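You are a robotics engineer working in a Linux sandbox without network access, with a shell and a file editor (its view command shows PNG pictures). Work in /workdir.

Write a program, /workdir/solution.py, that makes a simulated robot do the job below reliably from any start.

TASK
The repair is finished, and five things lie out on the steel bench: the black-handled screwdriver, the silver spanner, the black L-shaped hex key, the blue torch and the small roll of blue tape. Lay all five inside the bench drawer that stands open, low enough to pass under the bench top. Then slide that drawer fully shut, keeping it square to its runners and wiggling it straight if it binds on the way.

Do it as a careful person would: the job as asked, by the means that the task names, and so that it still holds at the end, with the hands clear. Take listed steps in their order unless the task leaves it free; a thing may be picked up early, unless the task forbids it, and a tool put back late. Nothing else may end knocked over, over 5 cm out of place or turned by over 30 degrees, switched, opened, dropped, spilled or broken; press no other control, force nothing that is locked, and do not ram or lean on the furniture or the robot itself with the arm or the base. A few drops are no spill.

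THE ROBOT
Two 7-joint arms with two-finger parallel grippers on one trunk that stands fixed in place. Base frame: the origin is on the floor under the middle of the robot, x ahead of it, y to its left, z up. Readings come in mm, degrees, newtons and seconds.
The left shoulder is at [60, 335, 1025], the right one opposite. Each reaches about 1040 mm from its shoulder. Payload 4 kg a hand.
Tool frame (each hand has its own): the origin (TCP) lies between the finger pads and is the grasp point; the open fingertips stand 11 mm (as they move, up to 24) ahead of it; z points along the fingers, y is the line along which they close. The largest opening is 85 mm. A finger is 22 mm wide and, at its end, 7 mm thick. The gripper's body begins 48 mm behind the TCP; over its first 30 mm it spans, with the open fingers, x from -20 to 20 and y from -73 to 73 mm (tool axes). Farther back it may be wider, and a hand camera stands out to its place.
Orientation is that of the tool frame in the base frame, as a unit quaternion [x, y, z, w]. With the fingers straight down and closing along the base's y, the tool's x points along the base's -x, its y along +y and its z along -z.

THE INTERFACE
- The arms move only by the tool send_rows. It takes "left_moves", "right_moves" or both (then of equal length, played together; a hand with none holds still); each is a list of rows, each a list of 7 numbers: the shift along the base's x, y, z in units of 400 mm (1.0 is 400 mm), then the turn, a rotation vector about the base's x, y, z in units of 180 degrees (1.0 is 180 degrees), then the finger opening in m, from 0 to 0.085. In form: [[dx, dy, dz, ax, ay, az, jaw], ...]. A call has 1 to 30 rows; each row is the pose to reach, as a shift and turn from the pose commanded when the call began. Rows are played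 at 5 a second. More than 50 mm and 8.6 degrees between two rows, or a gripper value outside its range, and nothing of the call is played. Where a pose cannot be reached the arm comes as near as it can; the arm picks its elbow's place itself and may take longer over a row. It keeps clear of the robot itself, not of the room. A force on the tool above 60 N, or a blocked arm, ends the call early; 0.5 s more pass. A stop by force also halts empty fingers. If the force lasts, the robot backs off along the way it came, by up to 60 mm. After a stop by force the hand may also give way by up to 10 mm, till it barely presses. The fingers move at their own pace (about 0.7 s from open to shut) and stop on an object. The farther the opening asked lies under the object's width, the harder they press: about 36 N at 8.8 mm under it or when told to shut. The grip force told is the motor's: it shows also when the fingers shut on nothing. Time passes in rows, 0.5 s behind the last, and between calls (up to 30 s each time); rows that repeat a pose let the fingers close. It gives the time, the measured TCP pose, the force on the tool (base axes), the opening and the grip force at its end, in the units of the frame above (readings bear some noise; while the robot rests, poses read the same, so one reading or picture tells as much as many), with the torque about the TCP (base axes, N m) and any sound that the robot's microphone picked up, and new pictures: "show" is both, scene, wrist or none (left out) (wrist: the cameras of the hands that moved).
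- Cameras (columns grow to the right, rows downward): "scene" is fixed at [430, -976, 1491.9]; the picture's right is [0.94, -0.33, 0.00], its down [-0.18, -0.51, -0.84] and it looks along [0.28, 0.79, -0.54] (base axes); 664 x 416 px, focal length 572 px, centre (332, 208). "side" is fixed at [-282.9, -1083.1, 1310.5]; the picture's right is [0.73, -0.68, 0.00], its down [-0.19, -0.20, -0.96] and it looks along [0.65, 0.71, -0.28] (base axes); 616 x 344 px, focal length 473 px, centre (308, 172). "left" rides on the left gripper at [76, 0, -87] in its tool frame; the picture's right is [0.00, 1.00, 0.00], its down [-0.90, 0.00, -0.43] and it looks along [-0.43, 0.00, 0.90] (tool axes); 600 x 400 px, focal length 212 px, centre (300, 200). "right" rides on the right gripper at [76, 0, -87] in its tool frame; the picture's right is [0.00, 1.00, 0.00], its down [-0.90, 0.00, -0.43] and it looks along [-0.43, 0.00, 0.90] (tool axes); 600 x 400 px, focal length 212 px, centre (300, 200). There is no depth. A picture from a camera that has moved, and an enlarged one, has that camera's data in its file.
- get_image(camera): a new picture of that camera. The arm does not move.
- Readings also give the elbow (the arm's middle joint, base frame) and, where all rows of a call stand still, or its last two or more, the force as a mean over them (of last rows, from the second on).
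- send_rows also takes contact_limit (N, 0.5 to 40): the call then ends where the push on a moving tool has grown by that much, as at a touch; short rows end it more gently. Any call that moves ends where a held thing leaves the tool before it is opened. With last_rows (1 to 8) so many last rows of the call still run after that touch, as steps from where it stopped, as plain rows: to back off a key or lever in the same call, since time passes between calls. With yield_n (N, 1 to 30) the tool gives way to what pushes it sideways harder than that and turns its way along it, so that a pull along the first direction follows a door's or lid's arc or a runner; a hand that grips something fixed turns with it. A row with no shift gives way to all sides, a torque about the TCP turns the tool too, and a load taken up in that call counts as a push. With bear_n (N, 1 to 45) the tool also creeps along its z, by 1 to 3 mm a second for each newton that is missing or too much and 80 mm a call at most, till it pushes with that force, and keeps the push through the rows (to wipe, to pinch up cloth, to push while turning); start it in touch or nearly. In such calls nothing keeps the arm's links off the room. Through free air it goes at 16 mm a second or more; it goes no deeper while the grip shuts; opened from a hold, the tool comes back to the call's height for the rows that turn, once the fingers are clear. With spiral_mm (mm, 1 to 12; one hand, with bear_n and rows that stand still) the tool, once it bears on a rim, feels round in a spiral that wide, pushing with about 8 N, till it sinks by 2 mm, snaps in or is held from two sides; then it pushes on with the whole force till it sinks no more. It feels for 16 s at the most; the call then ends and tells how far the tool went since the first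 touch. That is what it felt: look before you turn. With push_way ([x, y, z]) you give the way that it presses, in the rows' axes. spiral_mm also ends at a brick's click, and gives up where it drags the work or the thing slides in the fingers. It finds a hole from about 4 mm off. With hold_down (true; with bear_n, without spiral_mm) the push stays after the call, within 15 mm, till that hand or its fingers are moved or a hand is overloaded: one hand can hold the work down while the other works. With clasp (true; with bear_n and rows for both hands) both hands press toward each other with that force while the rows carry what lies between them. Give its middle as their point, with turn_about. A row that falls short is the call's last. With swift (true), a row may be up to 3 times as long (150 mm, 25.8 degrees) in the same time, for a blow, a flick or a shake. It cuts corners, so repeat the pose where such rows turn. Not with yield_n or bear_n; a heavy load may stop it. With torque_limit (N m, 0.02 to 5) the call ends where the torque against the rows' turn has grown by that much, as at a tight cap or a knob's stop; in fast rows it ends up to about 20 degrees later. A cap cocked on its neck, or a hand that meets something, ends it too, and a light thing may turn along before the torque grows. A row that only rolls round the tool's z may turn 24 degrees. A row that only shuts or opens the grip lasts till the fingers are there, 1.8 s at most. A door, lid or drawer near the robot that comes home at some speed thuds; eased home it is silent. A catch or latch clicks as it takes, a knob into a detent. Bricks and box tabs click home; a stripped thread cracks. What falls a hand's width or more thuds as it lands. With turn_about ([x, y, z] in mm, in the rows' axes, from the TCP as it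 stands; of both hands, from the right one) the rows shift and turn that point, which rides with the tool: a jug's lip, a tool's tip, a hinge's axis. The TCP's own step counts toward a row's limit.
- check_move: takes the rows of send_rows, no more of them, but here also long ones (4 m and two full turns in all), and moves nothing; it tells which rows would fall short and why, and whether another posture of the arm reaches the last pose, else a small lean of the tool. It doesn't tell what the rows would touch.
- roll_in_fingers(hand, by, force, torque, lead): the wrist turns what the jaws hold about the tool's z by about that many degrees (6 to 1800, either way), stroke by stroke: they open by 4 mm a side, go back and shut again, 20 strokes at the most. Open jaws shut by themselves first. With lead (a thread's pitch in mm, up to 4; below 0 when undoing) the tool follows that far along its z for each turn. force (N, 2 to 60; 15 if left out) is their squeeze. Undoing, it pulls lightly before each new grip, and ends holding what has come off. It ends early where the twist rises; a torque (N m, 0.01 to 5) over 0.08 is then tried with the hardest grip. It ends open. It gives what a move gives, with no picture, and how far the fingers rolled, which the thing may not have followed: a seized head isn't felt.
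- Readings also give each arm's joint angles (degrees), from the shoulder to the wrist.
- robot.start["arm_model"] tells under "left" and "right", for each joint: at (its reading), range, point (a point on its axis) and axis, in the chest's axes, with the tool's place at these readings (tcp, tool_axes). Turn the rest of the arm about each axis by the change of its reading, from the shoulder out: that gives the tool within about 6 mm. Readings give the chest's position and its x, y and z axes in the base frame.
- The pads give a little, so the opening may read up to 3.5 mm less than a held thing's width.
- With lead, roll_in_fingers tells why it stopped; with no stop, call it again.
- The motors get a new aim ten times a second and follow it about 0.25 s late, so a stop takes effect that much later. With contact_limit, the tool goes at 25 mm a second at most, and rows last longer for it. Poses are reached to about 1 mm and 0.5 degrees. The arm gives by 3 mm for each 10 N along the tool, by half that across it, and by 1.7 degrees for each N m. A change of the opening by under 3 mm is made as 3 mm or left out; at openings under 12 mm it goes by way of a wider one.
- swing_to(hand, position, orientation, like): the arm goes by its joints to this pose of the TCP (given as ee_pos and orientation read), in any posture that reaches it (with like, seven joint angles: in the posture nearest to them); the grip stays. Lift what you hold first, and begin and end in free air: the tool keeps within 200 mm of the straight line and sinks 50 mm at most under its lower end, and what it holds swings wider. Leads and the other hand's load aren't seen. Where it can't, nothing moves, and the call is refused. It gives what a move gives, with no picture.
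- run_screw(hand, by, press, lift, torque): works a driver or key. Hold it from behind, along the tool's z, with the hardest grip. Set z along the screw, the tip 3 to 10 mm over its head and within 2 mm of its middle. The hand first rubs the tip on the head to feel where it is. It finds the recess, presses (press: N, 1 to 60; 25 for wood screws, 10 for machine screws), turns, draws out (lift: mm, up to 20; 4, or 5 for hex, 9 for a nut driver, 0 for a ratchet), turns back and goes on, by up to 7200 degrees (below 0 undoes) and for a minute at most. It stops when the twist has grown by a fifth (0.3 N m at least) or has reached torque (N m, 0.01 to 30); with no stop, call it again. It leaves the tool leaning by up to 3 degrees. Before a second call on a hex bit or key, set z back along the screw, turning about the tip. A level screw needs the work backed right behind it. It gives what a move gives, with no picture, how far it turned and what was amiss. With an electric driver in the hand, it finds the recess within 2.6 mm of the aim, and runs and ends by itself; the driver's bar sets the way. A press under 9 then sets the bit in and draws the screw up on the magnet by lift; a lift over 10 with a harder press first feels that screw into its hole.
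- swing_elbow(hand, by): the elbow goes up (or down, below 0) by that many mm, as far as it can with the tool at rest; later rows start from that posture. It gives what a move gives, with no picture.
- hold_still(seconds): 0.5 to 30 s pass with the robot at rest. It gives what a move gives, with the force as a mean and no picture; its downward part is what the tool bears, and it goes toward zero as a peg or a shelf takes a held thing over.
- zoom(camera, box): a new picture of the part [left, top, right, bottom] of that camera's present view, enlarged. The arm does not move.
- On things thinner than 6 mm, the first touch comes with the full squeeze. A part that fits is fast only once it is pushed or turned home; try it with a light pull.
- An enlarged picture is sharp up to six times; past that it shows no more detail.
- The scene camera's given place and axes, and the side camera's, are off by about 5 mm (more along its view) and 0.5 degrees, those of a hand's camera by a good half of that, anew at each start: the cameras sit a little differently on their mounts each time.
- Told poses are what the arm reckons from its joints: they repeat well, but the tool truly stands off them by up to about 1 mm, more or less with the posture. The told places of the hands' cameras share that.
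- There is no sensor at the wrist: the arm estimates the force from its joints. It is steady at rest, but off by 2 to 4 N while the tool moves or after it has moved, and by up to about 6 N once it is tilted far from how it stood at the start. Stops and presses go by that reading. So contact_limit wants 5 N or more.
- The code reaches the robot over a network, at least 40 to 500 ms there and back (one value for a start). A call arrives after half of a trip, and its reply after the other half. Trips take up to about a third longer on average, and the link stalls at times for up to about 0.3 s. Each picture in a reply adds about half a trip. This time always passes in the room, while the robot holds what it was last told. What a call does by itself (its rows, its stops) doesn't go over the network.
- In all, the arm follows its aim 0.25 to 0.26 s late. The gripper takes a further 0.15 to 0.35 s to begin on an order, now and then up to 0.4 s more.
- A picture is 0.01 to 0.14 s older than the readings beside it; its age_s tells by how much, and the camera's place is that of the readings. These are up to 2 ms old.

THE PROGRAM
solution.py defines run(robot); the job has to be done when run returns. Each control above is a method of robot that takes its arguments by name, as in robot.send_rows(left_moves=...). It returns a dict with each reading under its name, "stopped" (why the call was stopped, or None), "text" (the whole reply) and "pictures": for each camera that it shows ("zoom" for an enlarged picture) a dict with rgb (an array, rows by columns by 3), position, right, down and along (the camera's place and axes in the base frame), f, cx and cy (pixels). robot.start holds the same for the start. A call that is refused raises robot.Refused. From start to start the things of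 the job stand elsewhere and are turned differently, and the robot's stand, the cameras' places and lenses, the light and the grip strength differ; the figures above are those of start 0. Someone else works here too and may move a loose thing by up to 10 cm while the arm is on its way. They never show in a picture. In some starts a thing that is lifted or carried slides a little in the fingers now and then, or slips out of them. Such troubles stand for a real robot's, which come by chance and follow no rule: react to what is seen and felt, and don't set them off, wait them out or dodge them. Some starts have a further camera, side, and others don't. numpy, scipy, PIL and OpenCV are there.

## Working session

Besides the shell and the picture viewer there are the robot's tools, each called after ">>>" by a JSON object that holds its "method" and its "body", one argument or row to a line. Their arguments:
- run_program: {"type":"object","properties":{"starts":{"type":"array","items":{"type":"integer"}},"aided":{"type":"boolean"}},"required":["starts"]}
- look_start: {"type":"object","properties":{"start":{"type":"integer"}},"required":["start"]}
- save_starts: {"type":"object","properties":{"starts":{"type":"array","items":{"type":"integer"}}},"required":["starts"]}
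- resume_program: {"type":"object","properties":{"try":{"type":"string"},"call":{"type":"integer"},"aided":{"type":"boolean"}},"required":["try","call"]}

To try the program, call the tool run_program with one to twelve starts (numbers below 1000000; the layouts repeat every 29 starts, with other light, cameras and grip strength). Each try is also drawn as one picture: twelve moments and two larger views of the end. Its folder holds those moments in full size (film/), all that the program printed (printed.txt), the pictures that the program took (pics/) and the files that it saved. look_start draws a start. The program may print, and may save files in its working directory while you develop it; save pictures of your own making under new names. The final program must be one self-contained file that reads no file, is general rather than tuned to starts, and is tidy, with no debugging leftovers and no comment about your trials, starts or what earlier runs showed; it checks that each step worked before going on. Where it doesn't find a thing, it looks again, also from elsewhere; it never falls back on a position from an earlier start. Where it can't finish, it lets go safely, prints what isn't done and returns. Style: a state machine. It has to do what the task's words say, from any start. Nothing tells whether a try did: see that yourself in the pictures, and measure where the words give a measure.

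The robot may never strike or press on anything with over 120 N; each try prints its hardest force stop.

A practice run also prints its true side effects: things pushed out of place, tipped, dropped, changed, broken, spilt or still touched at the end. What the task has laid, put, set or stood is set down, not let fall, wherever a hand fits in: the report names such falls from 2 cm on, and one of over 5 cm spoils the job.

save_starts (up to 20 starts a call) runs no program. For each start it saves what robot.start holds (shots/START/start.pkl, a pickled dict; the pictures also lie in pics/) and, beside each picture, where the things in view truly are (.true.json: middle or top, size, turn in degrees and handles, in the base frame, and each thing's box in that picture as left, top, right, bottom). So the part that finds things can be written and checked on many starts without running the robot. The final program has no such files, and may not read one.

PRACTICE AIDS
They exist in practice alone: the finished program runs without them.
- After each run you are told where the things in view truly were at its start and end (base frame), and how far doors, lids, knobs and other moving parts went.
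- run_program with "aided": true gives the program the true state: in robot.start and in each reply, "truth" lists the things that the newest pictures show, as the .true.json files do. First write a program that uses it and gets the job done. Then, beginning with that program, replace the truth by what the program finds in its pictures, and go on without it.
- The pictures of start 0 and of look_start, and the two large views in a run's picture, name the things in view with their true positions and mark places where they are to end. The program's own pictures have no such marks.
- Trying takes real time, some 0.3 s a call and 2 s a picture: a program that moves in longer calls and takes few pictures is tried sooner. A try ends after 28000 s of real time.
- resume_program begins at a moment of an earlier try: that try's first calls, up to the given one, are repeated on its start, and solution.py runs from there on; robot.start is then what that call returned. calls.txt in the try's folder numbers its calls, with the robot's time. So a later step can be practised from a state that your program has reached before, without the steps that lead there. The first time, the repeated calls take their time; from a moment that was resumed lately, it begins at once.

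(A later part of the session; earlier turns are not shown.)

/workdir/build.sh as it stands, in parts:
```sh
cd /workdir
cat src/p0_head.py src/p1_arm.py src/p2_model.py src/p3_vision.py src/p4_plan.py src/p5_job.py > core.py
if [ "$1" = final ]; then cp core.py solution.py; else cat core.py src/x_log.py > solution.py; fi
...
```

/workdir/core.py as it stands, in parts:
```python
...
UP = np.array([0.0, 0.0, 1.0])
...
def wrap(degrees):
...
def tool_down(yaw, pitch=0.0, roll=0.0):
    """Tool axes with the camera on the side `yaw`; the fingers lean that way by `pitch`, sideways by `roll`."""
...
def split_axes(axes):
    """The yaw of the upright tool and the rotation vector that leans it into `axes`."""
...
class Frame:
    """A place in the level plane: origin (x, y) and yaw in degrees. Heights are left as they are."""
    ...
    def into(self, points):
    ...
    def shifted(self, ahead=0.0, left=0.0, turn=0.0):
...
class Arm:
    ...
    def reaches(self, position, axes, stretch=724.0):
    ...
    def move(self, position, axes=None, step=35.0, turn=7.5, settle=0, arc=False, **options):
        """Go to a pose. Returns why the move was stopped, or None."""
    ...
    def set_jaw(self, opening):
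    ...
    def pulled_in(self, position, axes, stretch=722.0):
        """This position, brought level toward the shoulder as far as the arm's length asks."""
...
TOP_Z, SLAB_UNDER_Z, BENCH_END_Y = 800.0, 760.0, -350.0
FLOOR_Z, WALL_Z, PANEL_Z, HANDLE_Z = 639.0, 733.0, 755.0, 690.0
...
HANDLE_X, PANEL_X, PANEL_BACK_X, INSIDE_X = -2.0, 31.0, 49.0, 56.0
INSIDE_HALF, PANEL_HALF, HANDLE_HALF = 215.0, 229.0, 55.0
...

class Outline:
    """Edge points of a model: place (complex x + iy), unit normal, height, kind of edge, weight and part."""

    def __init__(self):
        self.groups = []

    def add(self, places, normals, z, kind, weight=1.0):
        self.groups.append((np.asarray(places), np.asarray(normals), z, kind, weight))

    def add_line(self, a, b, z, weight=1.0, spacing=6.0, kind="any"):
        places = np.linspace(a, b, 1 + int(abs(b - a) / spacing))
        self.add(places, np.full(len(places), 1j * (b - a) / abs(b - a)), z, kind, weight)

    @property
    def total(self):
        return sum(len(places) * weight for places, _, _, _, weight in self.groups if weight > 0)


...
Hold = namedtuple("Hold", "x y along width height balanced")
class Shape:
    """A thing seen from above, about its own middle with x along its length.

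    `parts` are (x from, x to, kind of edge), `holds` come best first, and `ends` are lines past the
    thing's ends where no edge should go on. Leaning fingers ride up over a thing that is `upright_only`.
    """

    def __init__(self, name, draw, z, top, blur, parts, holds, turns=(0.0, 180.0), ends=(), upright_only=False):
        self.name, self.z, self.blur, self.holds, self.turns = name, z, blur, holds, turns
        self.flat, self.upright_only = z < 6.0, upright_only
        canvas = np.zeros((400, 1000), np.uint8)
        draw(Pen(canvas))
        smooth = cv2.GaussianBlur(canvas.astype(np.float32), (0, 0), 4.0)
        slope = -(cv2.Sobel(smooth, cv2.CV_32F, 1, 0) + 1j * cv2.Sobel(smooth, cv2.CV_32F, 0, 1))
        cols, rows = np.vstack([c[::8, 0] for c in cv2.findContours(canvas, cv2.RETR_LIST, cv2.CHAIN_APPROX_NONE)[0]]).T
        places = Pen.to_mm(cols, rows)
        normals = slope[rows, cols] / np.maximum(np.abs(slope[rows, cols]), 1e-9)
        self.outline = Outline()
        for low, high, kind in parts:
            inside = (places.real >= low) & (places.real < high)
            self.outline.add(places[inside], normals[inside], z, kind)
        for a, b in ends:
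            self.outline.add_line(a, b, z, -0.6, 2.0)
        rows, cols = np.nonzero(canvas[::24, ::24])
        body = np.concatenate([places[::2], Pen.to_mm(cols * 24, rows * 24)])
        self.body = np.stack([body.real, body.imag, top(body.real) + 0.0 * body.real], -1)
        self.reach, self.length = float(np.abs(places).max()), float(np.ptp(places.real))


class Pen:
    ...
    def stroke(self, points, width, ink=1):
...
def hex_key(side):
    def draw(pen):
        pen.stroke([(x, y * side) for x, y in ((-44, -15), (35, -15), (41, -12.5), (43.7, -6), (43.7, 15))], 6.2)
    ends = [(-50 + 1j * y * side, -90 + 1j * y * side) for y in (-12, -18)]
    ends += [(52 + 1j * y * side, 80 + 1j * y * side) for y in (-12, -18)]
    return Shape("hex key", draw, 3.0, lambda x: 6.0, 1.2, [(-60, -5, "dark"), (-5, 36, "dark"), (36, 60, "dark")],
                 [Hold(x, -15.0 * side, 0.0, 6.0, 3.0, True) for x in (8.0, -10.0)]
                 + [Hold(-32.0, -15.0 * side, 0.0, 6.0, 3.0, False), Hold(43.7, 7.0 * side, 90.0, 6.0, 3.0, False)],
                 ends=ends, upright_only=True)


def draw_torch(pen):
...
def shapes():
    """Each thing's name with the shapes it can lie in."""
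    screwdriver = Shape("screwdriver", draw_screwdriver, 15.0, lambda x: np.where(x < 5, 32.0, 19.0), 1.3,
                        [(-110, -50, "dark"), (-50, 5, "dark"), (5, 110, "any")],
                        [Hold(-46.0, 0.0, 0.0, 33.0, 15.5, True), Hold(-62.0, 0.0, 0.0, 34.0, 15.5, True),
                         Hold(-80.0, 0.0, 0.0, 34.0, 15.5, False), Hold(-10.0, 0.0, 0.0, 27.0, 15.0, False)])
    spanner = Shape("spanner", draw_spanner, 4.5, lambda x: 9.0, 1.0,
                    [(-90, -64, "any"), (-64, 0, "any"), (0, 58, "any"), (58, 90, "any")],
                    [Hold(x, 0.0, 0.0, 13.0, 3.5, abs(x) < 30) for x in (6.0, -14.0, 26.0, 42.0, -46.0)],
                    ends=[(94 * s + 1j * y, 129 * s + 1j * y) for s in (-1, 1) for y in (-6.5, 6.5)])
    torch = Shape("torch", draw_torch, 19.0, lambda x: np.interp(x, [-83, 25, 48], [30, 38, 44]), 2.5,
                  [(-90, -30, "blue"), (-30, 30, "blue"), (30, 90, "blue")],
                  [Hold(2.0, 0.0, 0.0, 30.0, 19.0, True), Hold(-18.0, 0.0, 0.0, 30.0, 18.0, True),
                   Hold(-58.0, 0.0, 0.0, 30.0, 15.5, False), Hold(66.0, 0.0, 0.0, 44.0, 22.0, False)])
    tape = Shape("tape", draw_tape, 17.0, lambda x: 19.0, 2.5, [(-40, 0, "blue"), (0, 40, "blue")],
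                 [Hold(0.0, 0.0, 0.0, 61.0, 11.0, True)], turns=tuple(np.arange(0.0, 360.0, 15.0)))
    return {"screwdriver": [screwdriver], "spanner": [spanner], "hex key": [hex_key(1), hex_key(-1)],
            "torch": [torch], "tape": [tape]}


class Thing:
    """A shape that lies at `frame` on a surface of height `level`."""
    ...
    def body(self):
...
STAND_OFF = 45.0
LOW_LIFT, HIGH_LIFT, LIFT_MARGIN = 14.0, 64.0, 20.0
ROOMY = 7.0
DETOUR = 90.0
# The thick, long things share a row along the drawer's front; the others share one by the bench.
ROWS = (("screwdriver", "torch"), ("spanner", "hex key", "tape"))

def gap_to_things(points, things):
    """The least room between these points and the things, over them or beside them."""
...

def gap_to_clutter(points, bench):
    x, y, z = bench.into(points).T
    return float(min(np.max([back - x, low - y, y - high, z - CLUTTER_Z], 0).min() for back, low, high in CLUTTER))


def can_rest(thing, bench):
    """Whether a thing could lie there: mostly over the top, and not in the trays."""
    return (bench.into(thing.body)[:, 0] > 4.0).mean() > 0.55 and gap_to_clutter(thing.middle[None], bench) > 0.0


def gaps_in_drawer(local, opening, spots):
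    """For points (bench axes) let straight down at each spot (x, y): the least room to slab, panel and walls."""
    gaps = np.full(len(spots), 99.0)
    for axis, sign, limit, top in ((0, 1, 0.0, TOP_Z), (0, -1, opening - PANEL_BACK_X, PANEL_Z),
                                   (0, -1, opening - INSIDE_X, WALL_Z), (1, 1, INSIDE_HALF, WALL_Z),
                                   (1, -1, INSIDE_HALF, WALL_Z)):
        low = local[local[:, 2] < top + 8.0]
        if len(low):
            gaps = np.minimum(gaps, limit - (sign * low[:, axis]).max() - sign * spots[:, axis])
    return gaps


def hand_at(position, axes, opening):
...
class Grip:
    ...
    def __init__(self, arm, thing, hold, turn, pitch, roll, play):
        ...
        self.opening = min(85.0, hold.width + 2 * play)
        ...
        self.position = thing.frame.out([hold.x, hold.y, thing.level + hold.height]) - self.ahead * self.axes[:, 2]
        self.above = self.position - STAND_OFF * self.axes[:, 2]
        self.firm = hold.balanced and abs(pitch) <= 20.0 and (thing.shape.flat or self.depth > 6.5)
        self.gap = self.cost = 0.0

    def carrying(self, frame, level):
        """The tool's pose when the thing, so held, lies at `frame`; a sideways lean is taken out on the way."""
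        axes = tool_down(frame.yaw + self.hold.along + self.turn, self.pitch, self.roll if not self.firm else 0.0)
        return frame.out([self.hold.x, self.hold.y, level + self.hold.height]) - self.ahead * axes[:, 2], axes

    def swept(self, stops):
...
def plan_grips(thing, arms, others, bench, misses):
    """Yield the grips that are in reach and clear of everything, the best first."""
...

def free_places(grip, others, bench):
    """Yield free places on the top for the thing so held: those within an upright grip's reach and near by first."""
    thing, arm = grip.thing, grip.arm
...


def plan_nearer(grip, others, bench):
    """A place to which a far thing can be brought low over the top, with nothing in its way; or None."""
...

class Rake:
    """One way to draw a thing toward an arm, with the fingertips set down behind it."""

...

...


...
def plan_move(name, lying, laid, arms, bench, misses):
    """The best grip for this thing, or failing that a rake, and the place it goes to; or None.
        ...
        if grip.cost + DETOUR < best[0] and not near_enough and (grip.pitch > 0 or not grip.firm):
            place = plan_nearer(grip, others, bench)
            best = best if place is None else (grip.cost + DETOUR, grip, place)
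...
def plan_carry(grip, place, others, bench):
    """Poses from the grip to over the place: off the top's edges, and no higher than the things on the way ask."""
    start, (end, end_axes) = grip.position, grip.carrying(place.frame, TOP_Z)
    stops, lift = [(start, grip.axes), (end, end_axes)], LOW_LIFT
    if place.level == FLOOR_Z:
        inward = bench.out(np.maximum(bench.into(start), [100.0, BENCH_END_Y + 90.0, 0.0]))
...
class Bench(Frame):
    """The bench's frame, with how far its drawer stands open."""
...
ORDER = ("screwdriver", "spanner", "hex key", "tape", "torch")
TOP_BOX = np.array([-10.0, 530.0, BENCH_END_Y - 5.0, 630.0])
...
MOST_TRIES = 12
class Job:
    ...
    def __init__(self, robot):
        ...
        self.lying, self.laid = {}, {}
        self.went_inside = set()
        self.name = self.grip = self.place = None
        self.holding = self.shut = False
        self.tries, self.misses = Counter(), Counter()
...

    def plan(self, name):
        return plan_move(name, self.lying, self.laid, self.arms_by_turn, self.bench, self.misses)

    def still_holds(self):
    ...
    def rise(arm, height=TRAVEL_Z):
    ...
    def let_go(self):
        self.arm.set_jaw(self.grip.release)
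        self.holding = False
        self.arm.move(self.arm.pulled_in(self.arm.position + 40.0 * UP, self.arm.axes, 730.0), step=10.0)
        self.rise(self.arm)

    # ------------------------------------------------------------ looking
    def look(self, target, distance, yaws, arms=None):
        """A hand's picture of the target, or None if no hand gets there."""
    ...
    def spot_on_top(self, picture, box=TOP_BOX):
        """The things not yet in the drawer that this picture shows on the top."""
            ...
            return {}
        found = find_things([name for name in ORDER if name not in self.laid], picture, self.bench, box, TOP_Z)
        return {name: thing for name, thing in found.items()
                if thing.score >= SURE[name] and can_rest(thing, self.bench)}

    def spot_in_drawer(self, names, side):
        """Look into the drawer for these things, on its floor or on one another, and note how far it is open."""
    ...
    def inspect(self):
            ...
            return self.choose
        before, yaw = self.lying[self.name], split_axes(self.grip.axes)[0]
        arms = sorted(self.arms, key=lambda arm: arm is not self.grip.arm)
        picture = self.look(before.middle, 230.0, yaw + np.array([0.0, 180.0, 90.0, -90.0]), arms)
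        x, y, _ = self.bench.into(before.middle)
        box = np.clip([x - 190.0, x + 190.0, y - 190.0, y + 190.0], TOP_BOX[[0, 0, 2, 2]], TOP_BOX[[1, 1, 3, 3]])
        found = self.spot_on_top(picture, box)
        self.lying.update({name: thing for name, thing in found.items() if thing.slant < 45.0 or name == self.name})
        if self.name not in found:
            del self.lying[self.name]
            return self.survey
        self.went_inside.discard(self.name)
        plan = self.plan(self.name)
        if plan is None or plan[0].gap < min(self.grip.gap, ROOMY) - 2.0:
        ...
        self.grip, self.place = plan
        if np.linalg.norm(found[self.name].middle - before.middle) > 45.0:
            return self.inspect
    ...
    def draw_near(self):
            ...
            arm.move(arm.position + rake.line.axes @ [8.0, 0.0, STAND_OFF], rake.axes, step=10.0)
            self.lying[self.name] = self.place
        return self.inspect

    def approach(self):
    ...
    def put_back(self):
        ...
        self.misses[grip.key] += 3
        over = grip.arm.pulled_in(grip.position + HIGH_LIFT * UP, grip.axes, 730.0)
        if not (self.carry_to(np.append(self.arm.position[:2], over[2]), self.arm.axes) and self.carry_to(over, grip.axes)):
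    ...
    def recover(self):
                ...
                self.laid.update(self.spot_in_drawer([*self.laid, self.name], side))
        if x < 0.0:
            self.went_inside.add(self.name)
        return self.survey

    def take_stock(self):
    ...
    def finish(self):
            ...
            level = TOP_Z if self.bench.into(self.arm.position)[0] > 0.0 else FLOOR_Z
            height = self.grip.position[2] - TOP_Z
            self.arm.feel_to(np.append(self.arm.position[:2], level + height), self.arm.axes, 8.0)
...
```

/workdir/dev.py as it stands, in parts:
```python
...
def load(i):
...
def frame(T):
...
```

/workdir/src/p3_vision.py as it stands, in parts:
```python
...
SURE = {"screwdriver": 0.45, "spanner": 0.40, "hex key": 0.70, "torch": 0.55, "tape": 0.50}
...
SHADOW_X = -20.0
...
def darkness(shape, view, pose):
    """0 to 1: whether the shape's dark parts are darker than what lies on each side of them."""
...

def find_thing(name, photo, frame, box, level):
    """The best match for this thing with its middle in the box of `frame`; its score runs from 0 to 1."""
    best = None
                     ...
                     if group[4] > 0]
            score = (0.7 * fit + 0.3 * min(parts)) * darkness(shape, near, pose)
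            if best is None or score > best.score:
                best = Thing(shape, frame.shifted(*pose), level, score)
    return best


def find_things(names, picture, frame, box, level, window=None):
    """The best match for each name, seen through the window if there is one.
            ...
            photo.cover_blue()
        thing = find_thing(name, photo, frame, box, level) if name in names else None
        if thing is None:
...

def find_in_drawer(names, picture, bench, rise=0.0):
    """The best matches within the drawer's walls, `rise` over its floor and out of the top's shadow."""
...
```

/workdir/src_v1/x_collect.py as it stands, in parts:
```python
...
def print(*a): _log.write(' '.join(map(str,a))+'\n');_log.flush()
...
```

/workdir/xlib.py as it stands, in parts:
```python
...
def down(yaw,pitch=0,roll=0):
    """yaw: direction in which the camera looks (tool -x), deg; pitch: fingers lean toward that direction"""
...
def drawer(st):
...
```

```bash
cd /workdir && rm -rf src_v2 && cp -r src src_v2 && python3 - <<'EOF'
def sub(p, a, b):
    s=open(p).read(); assert s.count(a)==1,(p,a,s.count(a)); open(p,'w').write(s.replace(a,b))
M='src/p2_model.py'; P='src/p4_plan.py'; J='src/p5_job.py'; V='src/p3_vision.py'
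# ---- model
sub(M,'''Leaning fingers ride up over a thing that is `upright_only`.
    """

    def __init__(self, name, draw, z, top, blur, parts, holds, turns=(0.0, 180.0), ends=(), upright_only=False):
        self.name, self.z, self.blur, self.holds, self.turns = name, z, blur, holds, turns
        self.flat, self.upright_only = z < 6.0, upright_only
''','''Leaning fingers ride up over a thing that is `upright_only`.
    The hex key's short arm points to its `side` (1 is left), or `hangs` down by that many mm.
    """

    def __init__(self, name, draw, z, top, blur, parts, holds, turns=(0.0, 180.0), ends=(), upright_only=False,
                 side=0, hangs=0.0):
        self.name, self.z, self.blur, self.holds, self.turns = name, z, blur, holds, turns
        self.flat, self.upright_only, self.side, self.hangs = z < 6.0, upright_only, side, hangs
''')
sub(M,'''                 ends=ends, upright_only=True)

''','''                 ends=ends, upright_only=True, side=side)


def hanging_key():
    """The hex key with its bend past the top's edge; it is known by the part of its long arm that is on the top."""
    return Shape("hex key", lambda pen: pen.stroke([(-44, 0), (40, 0)], 6.2), 3.0, lambda x: 6.0, 1.2,
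                 [(-60, -20, "dark"), (-20, 8, "dark")], [Hold(x, 0.0, 0.0, 6.0, 3.0, False) for x in (0.0, -15.0)],
                 ends=[(-50 + 1j * y, -75 + 1j * y) for y in (-3, 3)], upright_only=True, hangs=30.0)

''')
sub(M,'''"hex key": [hex_key(1), hex_key(-1)],
            "torch"''','''"hex key": [hex_key(1), hex_key(-1), hanging_key()],
            "torch"''')
# ---- vision
sub(V,'''def find_thing(name, photo, frame, box, level):
    """The best match for this thing with its middle in the box of `frame`; its score runs from 0 to 1."""''',
'''def find_thing(name, photo, frame, box, level, possible):
    """The best possible match for this thing with its middle in the box of `frame`; its score runs from 0 to 1."""''')
sub(V,'''            score = (0.7 * fit + 0.3 * min(parts)) * darkness(shape, near, pose)
            if best is None or score > best.score:
                best = Thing(shape, frame.shifted(*pose), level, score)
''','''            thing = Thing(shape, frame.shifted(*pose), level, (0.7 * fit + 0.3 * min(parts)) * darkness(shape, near, pose))
            if (best is None or thing.score > best.score) and possible(thing):
                best = thing
''')
sub(V,"def find_things(names, picture, frame, box, level, window=None):","def find_things(names, picture, frame, box, level, possible, window=None):")
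sub(V,"find_thing(name, photo, frame, box, level) if name","find_thing(name, photo, frame, box, level, possible) if name")
s=open(V).read()
i=s.index('def find_in_drawer')
s=s[:i]+'''def find_on_top(names, picture, bench, box):
    """The best matches among those that could rest there: mostly over the top, and not in the trays."""
    def possible(thing):
        x, y, _ = bench.into(thing.body).T
        inside = np.minimum(x, y - BENCH_END_Y)
        if thing.shape.hangs and inside[np.argmax(thing.shape.body[:, 0])] > 2.0:
            return False
        return (inside > 4.0).mean() > 0.55 and gap_to_clutter(thing.middle[None], bench) > 0.0

    return find_things(names, picture, bench, box, TOP_Z, possible)


def find_in_drawer(names, picture, bench, rise=0.0):
    """The best matches within the drawer's walls, `rise` over its floor and out of the top's shadow."""
    front, side = INSIDE_X - bench.opening, INSIDE_HALF - 3.0
    window = bench.out([(x, y, FLOOR_Z) for x, y in ((front + 2.0, side + 25.0), (SHADOW_X, side + 25.0),
                                                     (SHADOW_X, -side - 25.0), (front + 2.0, -side - 25.0))])

    def possible(thing):
        x, y, _ = bench.into(thing.body).T
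        return not thing.shape.hangs and x.min() > front - 10.0 and np.abs(y).max() < INSIDE_HALF + 10.0

    return find_things(names, picture, bench, (front + 5.0, SHADOW_X, -side, side), FLOOR_Z + rise, possible, window)


'''
open(V,'w').write(s)
s=open(P).read()
i=s.index('def gap_to_clutter'); j=s.index('def gaps_in_drawer')
clut=s[i:s.index('def can_rest')]
open(P,'w').write(s[:i]+s[j:])
sub(M,'''class Outline:''',clut+'class Outline:')
sub(J,'''        found = find_things([name for name in ORDER if name not in self.laid], picture, self.bench, box, TOP_Z)
        return {name: thing for name, thing in found.items()
                if thing.score >= SURE[name] and can_rest(thing, self.bench)}
''','''        found = find_on_top([name for name in ORDER if name not in self.laid], picture, self.bench, box)
        return {name: thing for name, thing in found.items() if thing.score >= SURE[name]}
''')
# ---- planning
sub(P,'''        self.above = self.position - STAND_OFF * self.axes[:, 2]
        self.firm = hold.balanced and abs(pitch) <= 20.0 and (thing.shape.flat or self.depth > 6.5)
''','''        self.on_top = self.position + (TOP_Z - thing.level) * UP
        self.above = self.on_top - STAND_OFF * self.axes[:, 2]
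        self.firm = hold.balanced and abs(pitch) <= 20.0 and (thing.shape.flat or self.depth > 6.5)
        self.end_roll, self.end_height = 0.0 if self.firm else roll, hold.height
''')
sub(P,'''        """The tool's pose when the thing, so held, lies at `frame`; a sideways lean is taken out on the way."""
        axes = tool_down(frame.yaw + self.hold.along + self.turn, self.pitch, self.roll if not self.firm else 0.0)
        return frame.out([self.hold.x, self.hold.y, level + self.hold.height]) - self.ahead * axes[:, 2], axes
''','''        """The tool's pose when the thing, so held, lies at `frame`; a firm grip is set straight on the way."""
        axes = tool_down(frame.yaw + self.hold.along + self.turn, self.pitch, self.end_roll)
        return frame.out([self.hold.x, self.hold.y, level + self.end_height]) - self.ahead * axes[:, 2], axes

    def roll_to(self, side):
        """Have the hand roll on the way, so that a hanging key's short arm comes down on this side."""
        self.end_roll, self.end_height = RIGHTING_ROLL * side * np.cos(np.radians(self.turn)), 16.0
''')
sub(P,'''DETOUR = 90.0
''','''DETOUR = 90.0
RIGHTING_ROLL, HANGING_X = 50.0, 28.0
''')
s=open(P).read()
i=s.index('def free_places'); j=s.index('class Rake')
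s=s[:i]+'''def places_nearer(grip, bench, turns=(0, 25, -25, 50, -50)):
    """Yield places on the top for the held thing: those within an upright grip's reach and near by first."""
    thing, arm = grip.thing, grip.arm
    options = []
    for x, y, turn in product(np.arange(50.0, 400.0, 20.0), np.arange(-290.0, 500.0, 20.0), turns):
        middle = bench.out([x, y, 0.0])
        out = np.hypot(*(middle - arm.shoulder)[:2])
        way = np.linalg.norm(middle - thing.frame.origin)
        if way > 30.0 and out < max(np.hypot(*(thing.middle - arm.shoulder)[:2]) - 30.0, 690.0):
            options.append((way + 3.0 * max(out - 690.0, 0.0) + 0.7 * abs(turn), middle, turn))
    for _, middle, turn in sorted(options, key=lambda option: option[0])[:1500]:
        place = Thing(thing.shape, Frame(*middle[:2], thing.frame.yaw + turn), TOP_Z)
        x, y, _ = bench.into(place.body).T
        if min(x.min(), y.min() - BENCH_END_Y) > 12.0 + thing.shape.hangs and gap_to_clutter(place.body, bench) > 40.0:
            yield place


def places_at_edge(grip, bench):
    """Places over the drawer where a key lies with its bend past the top's edge, the nearest first."""
    places = [Thing(grip.thing.shape, bench.shifted(HANGING_X, y, 180.0), TOP_Z) for y in range(-160, 161, 20)]
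    return sorted(places, key=lambda place: np.linalg.norm(place.middle - grip.thing.middle))


def first_clear(grip, places, others, bench):
    """The first of these places to which the held thing can be brought low over the top; or None."""
    def is_free(place):
        position, axes = grip.carrying(place.frame, TOP_Z)
        points = np.vstack([*hand_at(position, axes, grip.opening), place.body * [1, 1, 0] + TOP_Z * UP])
        return (grip.arm.reaches(position, axes) and gap_to_things(points, others) > 22.0
                and gap_to_clutter(points, bench) > 7.0)

    for place in islice(filter(is_free, places), 60):
        swept = grip.swept([(grip.on_top, grip.axes), grip.carrying(place.frame, TOP_Z)])
        if gap_to_things(swept, others) > ROOMY and gap_to_clutter(swept, bench) > 2.0:
            return place
    return None


def plan_righting(thing, side, arms, others, bench, misses):
    """A grip and a place that help a hex key back onto the side it lay on; or None.

    A key that has flipped over is laid with its bend past the top's edge, where its short arm swings down.
    A key that hangs so is rolled toward its proper side and laid on the top.
    """
    for grip in islice(plan_grips(thing, arms, others, bench, misses), 16):
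        if thing.shape.hangs:
            grip.roll_to(side)
            places = places_nearer(grip, bench, range(-150, 181, 30))
        else:
            places = places_at_edge(grip, bench) if grip.firm else []
        place = first_clear(grip, places, others, bench)
        if place is not None:
            return grip, place
    return None


'''+s[j:]
open(P,'w').write(s)
sub(P,"place = plan_nearer(grip, others, bench)","place = first_clear(grip, places_nearer(grip, bench), others, bench)")
sub(P,'''    start, (end, end_axes) = grip.position, grip.carrying(place.frame, TOP_Z)
    stops, lift = [(start, grip.axes), (end, end_axes)], LOW_LIFT
''','''    start, (end, end_axes) = grip.on_top, grip.carrying(place.frame, TOP_Z)
    stops, lift = [(start, grip.axes), (end, end_axes)], LOW_LIFT + grip.thing.shape.hangs
''')
# ---- job
sub(J,'''        self.went_inside = set()
''','''        self.went_inside = set()
        self.sides = {}
''')
sub(J,'''    def plan(self, name):
        return plan_move(name, self.lying, self.laid, self.arms_by_turn, self.bench, self.misses)
''','''    def is_upset(self, thing):
        """Whether the thing hangs over an edge, or lies on another side than when it was first inspected."""
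        shape = thing.shape
        return shape.hangs > 0.0 or shape.side != self.sides.get(shape.name, shape.side)

    def plan(self, name):
        thing, plan = self.lying[name], None
        if self.is_upset(thing) and self.tries[name] < MOST_TRIES - 4:
            others = [other for other in (*self.lying.values(), *self.laid.values()) if other is not thing]
            plan = plan_righting(thing, self.sides.get(name) or 1, self.arms_by_turn, others, self.bench, self.misses)
        if plan is None and thing.level == TOP_Z:
            plan = plan_move(name, self.lying, self.laid, self.arms_by_turn, self.bench, self.misses)
        return plan
''')
sub(J,'''        self.arm.set_jaw(self.grip.release)
        self.holding = False
        self.arm.move(self.arm.pulled_in(self.arm.position + 40.0 * UP, self.arm.axes, 730.0), step=10.0)
        self.rise(self.arm)
''','''        """Open the fingers and draw them away: along the tool over the top, straight up in the drawer."""
        arm = self.arm
        arm.set_jaw(self.grip.release)
        self.holding = False
        away = -arm.axes[:, 2] if arm.position[2] > TOP_Z else UP
        arm.move(arm.pulled_in(arm.position + 40.0 * away, arm.axes, 730.0), step=10.0)
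        self.rise(arm)
''')
sub(J,'''        before, yaw = self.lying[self.name], split_axes(self.grip.axes)[0]
        arms = sorted(self.arms, key=lambda arm: arm is not self.grip.arm)
        picture = self.look(before.middle, 230.0, yaw + np.array([0.0, 180.0, 90.0, -90.0]), arms)
        x, y, _ = self.bench.into(before.middle)
        box = np.clip([x - 190.0, x + 190.0, y - 190.0, y + 190.0], TOP_BOX[[0, 0, 2, 2]], TOP_BOX[[1, 1, 3, 3]])
        found = self.spot_on_top(picture, box)
        self.lying.update({name: thing for name, thing in found.items() if thing.slant < 45.0 or name == self.name})
        if self.name not in found:
            del self.lying[self.name]
            return self.survey
        self.went_inside.discard(self.name)
''','''        before = self.lying.pop(self.name)
        self.lying.update(self.spot_near(before))
        if self.name not in self.lying:
            return self.survey
        thing = self.lying[self.name]
        self.sides.setdefault(self.name, thing.shape.side)
        if thing.level == TOP_Z:
            self.went_inside.discard(self.name)
''')
sub(J,"np.linalg.norm(found[self.name].middle - before.middle)","np.linalg.norm(thing.middle - before.middle)")
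sub(J,'''    def spot_in_drawer(self''','''    def spot_near(self, thing):
        """Look at the chosen thing from near by, with the arm that is to take it; gives its neighbours on the top too."""
        if thing.level < TOP_Z:
            found = self.spot_in_drawer([*self.laid, self.name], 1)
            return {name: thing for name, thing in found.items() if name == self.name}
        yaws = split_axes(self.grip.axes)[0] + np.array([0.0, 180.0, 90.0, -90.0])
        picture = self.look(thing.middle, 230.0, yaws, sorted(self.arms, key=lambda arm: arm is not self.grip.arm))
        x, y, _ = self.bench.into(thing.middle)
        box = np.clip([x - 190.0, x + 190.0, y - 190.0, y + 190.0], TOP_BOX[[0, 0, 2, 2]], TOP_BOX[[1, 1, 3, 3]])
        found = self.spot_on_top(picture, box)
        return {name: thing for name, thing in found.items() if thing.slant < 45.0 or name == self.name}

    def spot_in_drawer(self''')
sub(J,'''            self.lying[self.name] = self.place
            return self.choose
''','''            self.lying[self.name] = self.place
            return self.inspect
''')
sub(J,"over = grip.arm.pulled_in(grip.position + HIGH_LIFT * UP","over = grip.arm.pulled_in(grip.on_top + HIGH_LIFT * UP")
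sub(J,"height = self.grip.position[2] - TOP_Z","height = self.grip.on_top[2] - TOP_Z")
sub(J,'''        if x < 0.0:
            self.went_inside.add(self.name)
        return self.survey
''','''        if x < 0.0 or self.name in self.laid:
            self.went_inside.add(self.name)
        if self.name in self.laid and self.is_upset(self.laid[self.name]):
            self.lying[self.name] = self.laid.pop(self.name)
        return self.survey
''')
EOF
sh build.sh; cat > e20.py <<'EOF'
from core import *
import glob,pickle,sys,time
for a in sys.argv[1:]:
  for f in sorted(glob.glob('runs/'+a+'*.pkl')):
    d=pickle.load(open(f,'rb'));B=Bench(Frame(*d['bench'][:3]),d['bench'][3])
    r=find_on_top([n for n in ORDER if n not in d['laid']],d['pic'],B,TOP_BOX)
    print(f[5:],' | '.join(f"{n[:2]}{'H' if t.shape.hangs else t.shape.side or ''} {t.score:.2f} {B.into(t.middle)[:2].round()} {wrap(t.frame.yaw-B.yaw):.0f}" for n,t in r.items() if t.score>SURE[n]-0.15))
EOF
python3 e20.py 030_start1012/p10 030_start1012/p11 030_start1012/p12 030_start1012/p20 030_start1010/p16[4-8] 030_start1010/p17 030_start1010/p18
```

```text
030_start1012/p100_recover.pkl ta 0.67 [260. 132.] 0 | heH 0.90 [10. 40.] 146
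030_start1012/p102_inspect.pkl heH 0.94 [10. 40.] 146
030_start1012/p107_survey.pkl ta 0.77 [259. 133.] 0
030_start1012/p109_survey.pkl to 0.57 [ 358. -165.] 167 | ta 0.72 [259. 130.] 0
030_start1012/p114_survey.pkl to 0.92 [ 351. -166.] 166 | ta 0.74 [258. 132.] 0
030_start1012/p116_survey.pkl to 0.89 [ 361. -167.] 166
030_start1012/p118_survey.pkl to 0.90 [ 355. -168.] 166 | ta 0.73 [257. 132.] 0
030_start1012/p123_survey.pkl to 0.56 [ 344. -154.] -17 | ta 0.88 [258. 134.] 0
030_start1012/p125_survey.pkl ta 0.85 [253. 131.] 0 | heH 0.88 [ 6. 49.] 147
030_start1012/p128_survey.pkl 
030_start1012/p201_survey.pkl 
030_start1012/p203_survey.pkl 
030_start1012/p208_survey.pkl 
030_start1010/p164_survey.pkl 
030_start1010/p166_survey.pkl 
030_start1010/p168_survey.pkl sp 0.29 [   4. -167.] 97
030_start1010/p170_survey.pkl 
030_start1010/p172_inspect.pkl 
030_start1010/p174_survey.pkl 
030_start1010/p176_inspect.pkl 
030_start1010/p181_survey.pkl 
030_start1010/p183_survey.pkl 
```

```bash
cd /workdir && cat build.sh && wc -l src/* && cat src/p0_head* src/p1_arm*
```

```text
cd /workdir
cat src/p0_head.py src/p1_arm.py src/p2_model.py src/p3_vision.py src/p4_plan.py src/p5_job.py > core.py
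if [ "$1" = final ]; then cp core.py solution.py; else cat core.py src/x_log.py > solution.py; fi
python3 -c "import core"
   16 src/p0_head.py
  261 src/p1_arm.py
  200 src/p2_model.py
  304 src/p3_vision.py
  395 src/p4_plan.py
  468 src/p5_job.py
   38 src/x_collect.py
   63 src/x_log.py
 1745 total
"""Lay five things from the bench into its open drawer, then slide the drawer shut.

Lengths are in mm and angles in degrees. The bench's own frame has its origin on the top's front edge
over the middle of the drawer, x into the bench and y to the left.
"""
from collections import Counter, namedtuple
from contextlib import suppress
from functools import lru_cache, partial
from itertools import cycle, islice, permutations, product

import cv2
import numpy as np
from scipy import fft
from scipy.spatial.distance import cdist
from scipy.spatial.transform import Rotation

# ---------------------------------------------------------------- geometry

HANDS = ("left", "right")
UP = np.array([0.0, 0.0, 1.0])
UPPER_ARM, FOREARM, WRIST_TO_TCP = 420.8, 314.3, 309.5
CAMERA_IN_TOOL = np.array([76.0, 0.0, -87.0])
FELL_SHORT = "fell short"


def wrap(degrees):
    return (degrees + 180.0) % 360.0 - 180.0


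def rot_z(degrees):
    c, s = np.cos(np.radians(degrees)), np.sin(np.radians(degrees))
    return np.array([[c, -s, 0.0], [s, c, 0.0], [0.0, 0.0, 1.0]])


def rot_y(degrees):
    c, s = np.cos(np.radians(degrees)), np.sin(np.radians(degrees))
    return np.array([[c, 0.0, s], [0.0, 1.0, 0.0], [-s, 0.0, c]])


def rot_x(degrees):
    c, s = np.cos(np.radians(degrees)), np.sin(np.radians(degrees))
    return np.array([[1.0, 0.0, 0.0], [0.0, c, -s], [0.0, s, c]])


def heading(vector):
    return float(np.degrees(np.arctan2(vector[1], vector[0])))


def tool_down(yaw, pitch=0.0, roll=0.0):
    """Tool axes with the camera on the side `yaw`; the fingers lean that way by `pitch`, sideways by `roll`."""
    return rot_z(yaw) @ rot_x(roll) @ rot_y(-pitch) @ np.diag([1.0, -1.0, -1.0])


def split_axes(axes):
    """The yaw of the upright tool and the rotation vector that leans it into `axes`."""
    normal = np.cross(-UP, axes[:, 2])
    angle = np.arctan2(np.linalg.norm(normal), -axes[2, 2])
    lean = normal * angle / max(np.linalg.norm(normal), 1e-9)
    return heading(Rotation.from_rotvec(-lean).apply(axes[:, 0])), lean


class Frame:
    """A place in the level plane: origin (x, y) and yaw in degrees. Heights are left as they are."""

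    def __init__(self, x, y, yaw):
        self.origin = np.array([x, y, 0.0])
        self.yaw = float(wrap(yaw))
        self.axes = rot_z(yaw)

    def out(self, points):
        return np.asarray(points, float) @ self.axes.T + self.origin

    def into(self, points):
        return (np.asarray(points, float) - self.origin) @ self.axes

    def shifted(self, ahead=0.0, left=0.0, turn=0.0):
        return Frame(*self.out([ahead, left, 0.0])[:2], self.yaw + turn)


def tip_reach(opening):
    """How far the fingertips stand ahead of the TCP at this opening."""
    return np.sqrt(57.0 ** 2 - (opening / 2 - 6.0) ** 2) - 33.0


def box_points(xs, ys, zs, spacing=12.0):
    ticks = [np.linspace(a, b, 2 + int(abs(b - a) / spacing)) for a, b in (xs, ys, zs)]
    return np.unique(np.stack(np.meshgrid(*ticks), -1).reshape(-1, 3), axis=0)


@lru_cache(maxsize=None)
def hand_points(opening):
    """Points that outline the hand in tool axes: (the two fingers, all the rest)."""
    half, tip = opening / 2, tip_reach(opening)
    knuckle = np.array([half + 30.0, tip - 46.0])
    widest = np.array([np.interp(opening, [0, 50, 85], v) for v in ([62, 67, 70], [-60, -75, -88])])
    finger = [box_points((-11, 11), (half, half + 7), (tip, tip - 36), 9.0),
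              box_points((-11, 11), (half + 13, half + 13), (tip - 7, tip - 36))]
    link = [[x, *(knuckle + k * (widest - knuckle))] for x in (-13, 13) for k in np.linspace(0, 1, 5)]
    ring = [[37 * np.cos(a), 37 * np.sin(a), z] for a in np.arange(12) * np.pi / 6 for z in (-98, -140, -190, -250)]
    body = [link, np.array(link) * [1, -1, 1], ring,
            box_points((-20, 20), (-half - 12, half + 12), (-44, -44), 15.0),
            box_points((-54, -34), (-16, 16), (-80, -120), 25.0),
            box_points((64, 96), (-16, 16), (-80, -115), 25.0),
            box_points((35, 75), (-45, 45), (-135, -165), 35.0)]
    finger = np.vstack(finger)
    return np.vstack([finger, finger * [1, -1, 1]]), np.vstack(body)


# ---------------------------------------------------------------- the arms

class Arm:
    """One arm: what it can reach with its elbow up, and moves that keep its last joint off its stops."""

    def __init__(self, link, name):
        self.link, self.name = link, name
        self.side = 1.0 if name == "left" else -1.0
        self.shoulder = np.array([60.0, 335.0 * self.side, 1025.0])
        self.jaw = min(85.0, self.reading("width"))

    def reading(self, key):
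        return self.link.state[f"{self.name}_{key}"]

    @property
    def position(self):
        return np.array(self.reading("ee_pos"), float)

    @property
    def axes(self):
        return Rotation.from_quat(self.reading("orientation")).as_matrix()

    @property
    def force(self):
        return np.array(self.link.state.get(f"{self.name}_mean force", self.reading("ft_force")), float)

    def stretch(self, position, axes):
        return float(np.linalg.norm(position - WRIST_TO_TCP * axes[:, 2] - self.shoulder))

    def joints(self, position, axes):
        """Joint angles for this pose with the elbow straight up; None if it is too far or too near."""
        wrist = position - WRIST_TO_TCP * axes[:, 2] - self.shoulder
        span = np.linalg.norm(wrist)
        if not 262.0 < span < 732.0:
            return None
        elbow = np.arccos((span ** 2 - UPPER_ARM ** 2 - FOREARM ** 2) / (2 * UPPER_ARM * FOREARM))
        lift = np.arccos(wrist[2] / span) - np.arcsin(FOREARM * np.sin(elbow) / span)
        lift, elbow, pan = np.degrees(lift), np.degrees(elbow), heading(wrist)
        rest = (rot_z(pan) @ rot_y(lift + elbow)).T @ axes @ np.diag([-1.0, -1.0, 1.0])
        twist = heading(rest[:, 2]) if np.hypot(*rest[:2, 2]) > 0.02 else 0.0
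        if abs(twist) > 135.0:
            twist = wrap(twist + 180.0)
        rest = rot_z(-twist) @ rest
        bend = np.degrees(np.arctan2(rest[0, 2], rest[2, 2]))
        spin = heading((rot_y(-bend) @ rest)[:, 0])
        return np.array([-self.side * pan, lift, 0.0, elbow, self.side * twist, bend, self.side * spin])

    def spin(self, position, axes):
        """The camera's side of the hand, counted from the side away from the shoulder."""
        return wrap(split_axes(axes)[0] - heading(position - WRIST_TO_TCP * axes[:, 2] - self.shoulder))

    def reaches(self, position, axes, stretch=724.0):
        q = self.joints(position, axes)
        return (q is not None and self.stretch(position, axes) <= stretch and abs(q[0]) < 110.0 and q[1] > 7.0
                and abs(q[5]) < 110.0 and abs(q[6]) < 160.0 and abs(self.spin(position, axes)) < 158.0)

    def path(self, start, goal, step, turn, arc=False, last_joint=0.0):
        """Poses on the way from one pose to another, straight or on an arc round the shoulder.

        The hand turns the way round that its last joint allows.
        """
        (p0, r0), (position, axes) = start, goal
        (yaw0, lean0), (yaw1, lean1) = split_axes(r0), split_axes(axes)
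        swing = wrap(yaw1 - yaw0)
        spin0 = self.spin(p0, r0)
        if abs(spin0) > 120.0 and abs(last_joint) > 90.0 and spin0 * self.side * last_joint > 0:
            spin0 -= 360.0 * np.sign(spin0)
        spin1 = self.spin(position, axes)
        if abs(spin1) < 160.0:
            swing = spin1 - spin0 + wrap((yaw1 - spin1) - (yaw0 - spin0))
        pan = wrap(heading(position - self.shoulder) - heading(p0 - self.shoulder)) if arc else 0.0
        begin, end = p0 - self.shoulder, rot_z(-pan) @ (position - self.shoulder)
        length = np.hypot(np.linalg.norm(end - begin), np.radians(pan) * max(np.hypot(*begin[:2]), np.hypot(*end[:2])))
        angle = np.hypot(swing, np.degrees(np.linalg.norm(lean1 - lean0)))
        n = int(max(1, np.ceil(length / step), np.ceil(angle / turn)))
        return [(self.shoulder + rot_z(k * pan) @ (begin + k * (end - begin)),
                 Rotation.from_rotvec(lean0 + k * (lean1 - lean0)).as_matrix() @ tool_down(yaw0 + k * swing))
                for k in np.arange(1, n + 1) / n]

    def play(self, poses, **options):
        """Send poses as rows. Returns why the call was stopped, or None."""
        p0, r0 = self.position, self.axes
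        rows = [[*((p - p0) / 400.0), *(Rotation.from_matrix(r @ r0.T).as_rotvec() / np.pi), self.jaw / 1000.0]
                for p, r in poses]
        moves = {f"{self.name}_moves": [[float(v) for v in row] for row in rows]}
        return self.link.act("send_rows", **moves, **options)

    def move(self, position, axes=None, step=35.0, turn=7.5, settle=0, arc=False, **options):
        """Go to a pose. Returns why the move was stopped, or None."""
        goal = np.asarray(position, float), self.axes if axes is None else axes
        poses = self.path((self.position, self.axes), goal, step, turn, arc, self.reading("joint angles")[6])
        poses += poses[-1:] * settle
        for part in np.array_split(np.arange(len(poses)), 1 + (len(poses) - 1) // 20):
            stopped = self.play([poses[i] for i in part], **options)
            if stopped or not self.is_at(*poses[part[-1]], 12.0, 5.0):
                return stopped or FELL_SHORT
        return None

    def swing(self, position, axes):
        """Go by the joints, through free air, into the elbow-up posture for this pose."""
        like = self.joints(position, axes)
        if like is not None:
            self.link.attempt("swing_to", hand=self.name, position=position.tolist(), like=like.tolist(),
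                              orientation=Rotation.from_matrix(axes).as_quat().tolist())

    def feel_to(self, position, axes, newtons, beyond=0.0):
        """Go slowly to a pose, or up to `beyond` past it, and stop at a touch. Returns how far short the tool is.

        A stop counts as a touch once a second push gets no farther.
        """
        way = (position - self.position) / max(np.linalg.norm(position - self.position), 1e-9)
        short = (position - self.position) @ way
        for _ in range(6):
            before, near = short, short < 14.0
            if near:
                stopped = self.move(position + beyond * way, axes, step=2.0, settle=1, contact_limit=newtons)
            else:
                stopped = self.move(position - 8.0 * way, axes, step=5.0, contact_limit=newtons)
            short = float((position - self.position) @ way)
            if near and (not stopped or short < 1.5) or before - short < 2.0:
                break
        return short

    def is_at(self, position, axes, mm=4.0, degrees=2.5):
        return (np.linalg.norm(self.position - position) < mm
                and np.degrees(Rotation.from_matrix(axes @ self.axes.T).magnitude()) < degrees)

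    def set_jaw(self, opening):
        self.jaw = float(np.clip(opening, 0.0, 85.0))
        self.play([(self.position, self.axes)] * 3)

    def raise_elbow(self):
        """Bring the elbow back up if it has drifted to the side."""
        q = self.joints(self.position, self.axes)
        if q is not None:
            sunk = self.shoulder[2] + UPPER_ARM * np.cos(np.radians(q[1])) - self.reading("elbow")[2]
            if sunk > 20.0:
                self.link.attempt("swing_elbow", hand=self.name, by=float(sunk))

    def pulled_in(self, position, axes, stretch=722.0):
        """This position, brought level toward the shoulder as far as the arm's length asks."""
        wrist = position - WRIST_TO_TCP * axes[:, 2] - self.shoulder
        out = np.hypot(*wrist[:2])
        excess = out - np.sqrt(max(stretch ** 2 - wrist[2] ** 2, 0.0))
        return position - max(excess, 0.0) * wrist * [1, 1, 0] / out


class Link:
    """The robot and its newest readings."""

    def __init__(self, robot):
        self.robot = robot
        self.state = robot.start

    def act(self, control, **arguments):
        self.state = getattr(self.robot, control)(**arguments)
        return self.state["stopped"]

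    def attempt(self, control, **arguments):
        """Like act, for a call that may well be refused; the caller goes by the readings."""
        with suppress(self.robot.Refused):
            self.act(control, **arguments)

    def picture(self, camera, box=None):
        if box is None:
            return self.robot.get_image(camera=camera)["pictures"][camera]
        return self.robot.zoom(camera=camera, box=[int(v) for v in box])["pictures"]["zoom"]
```

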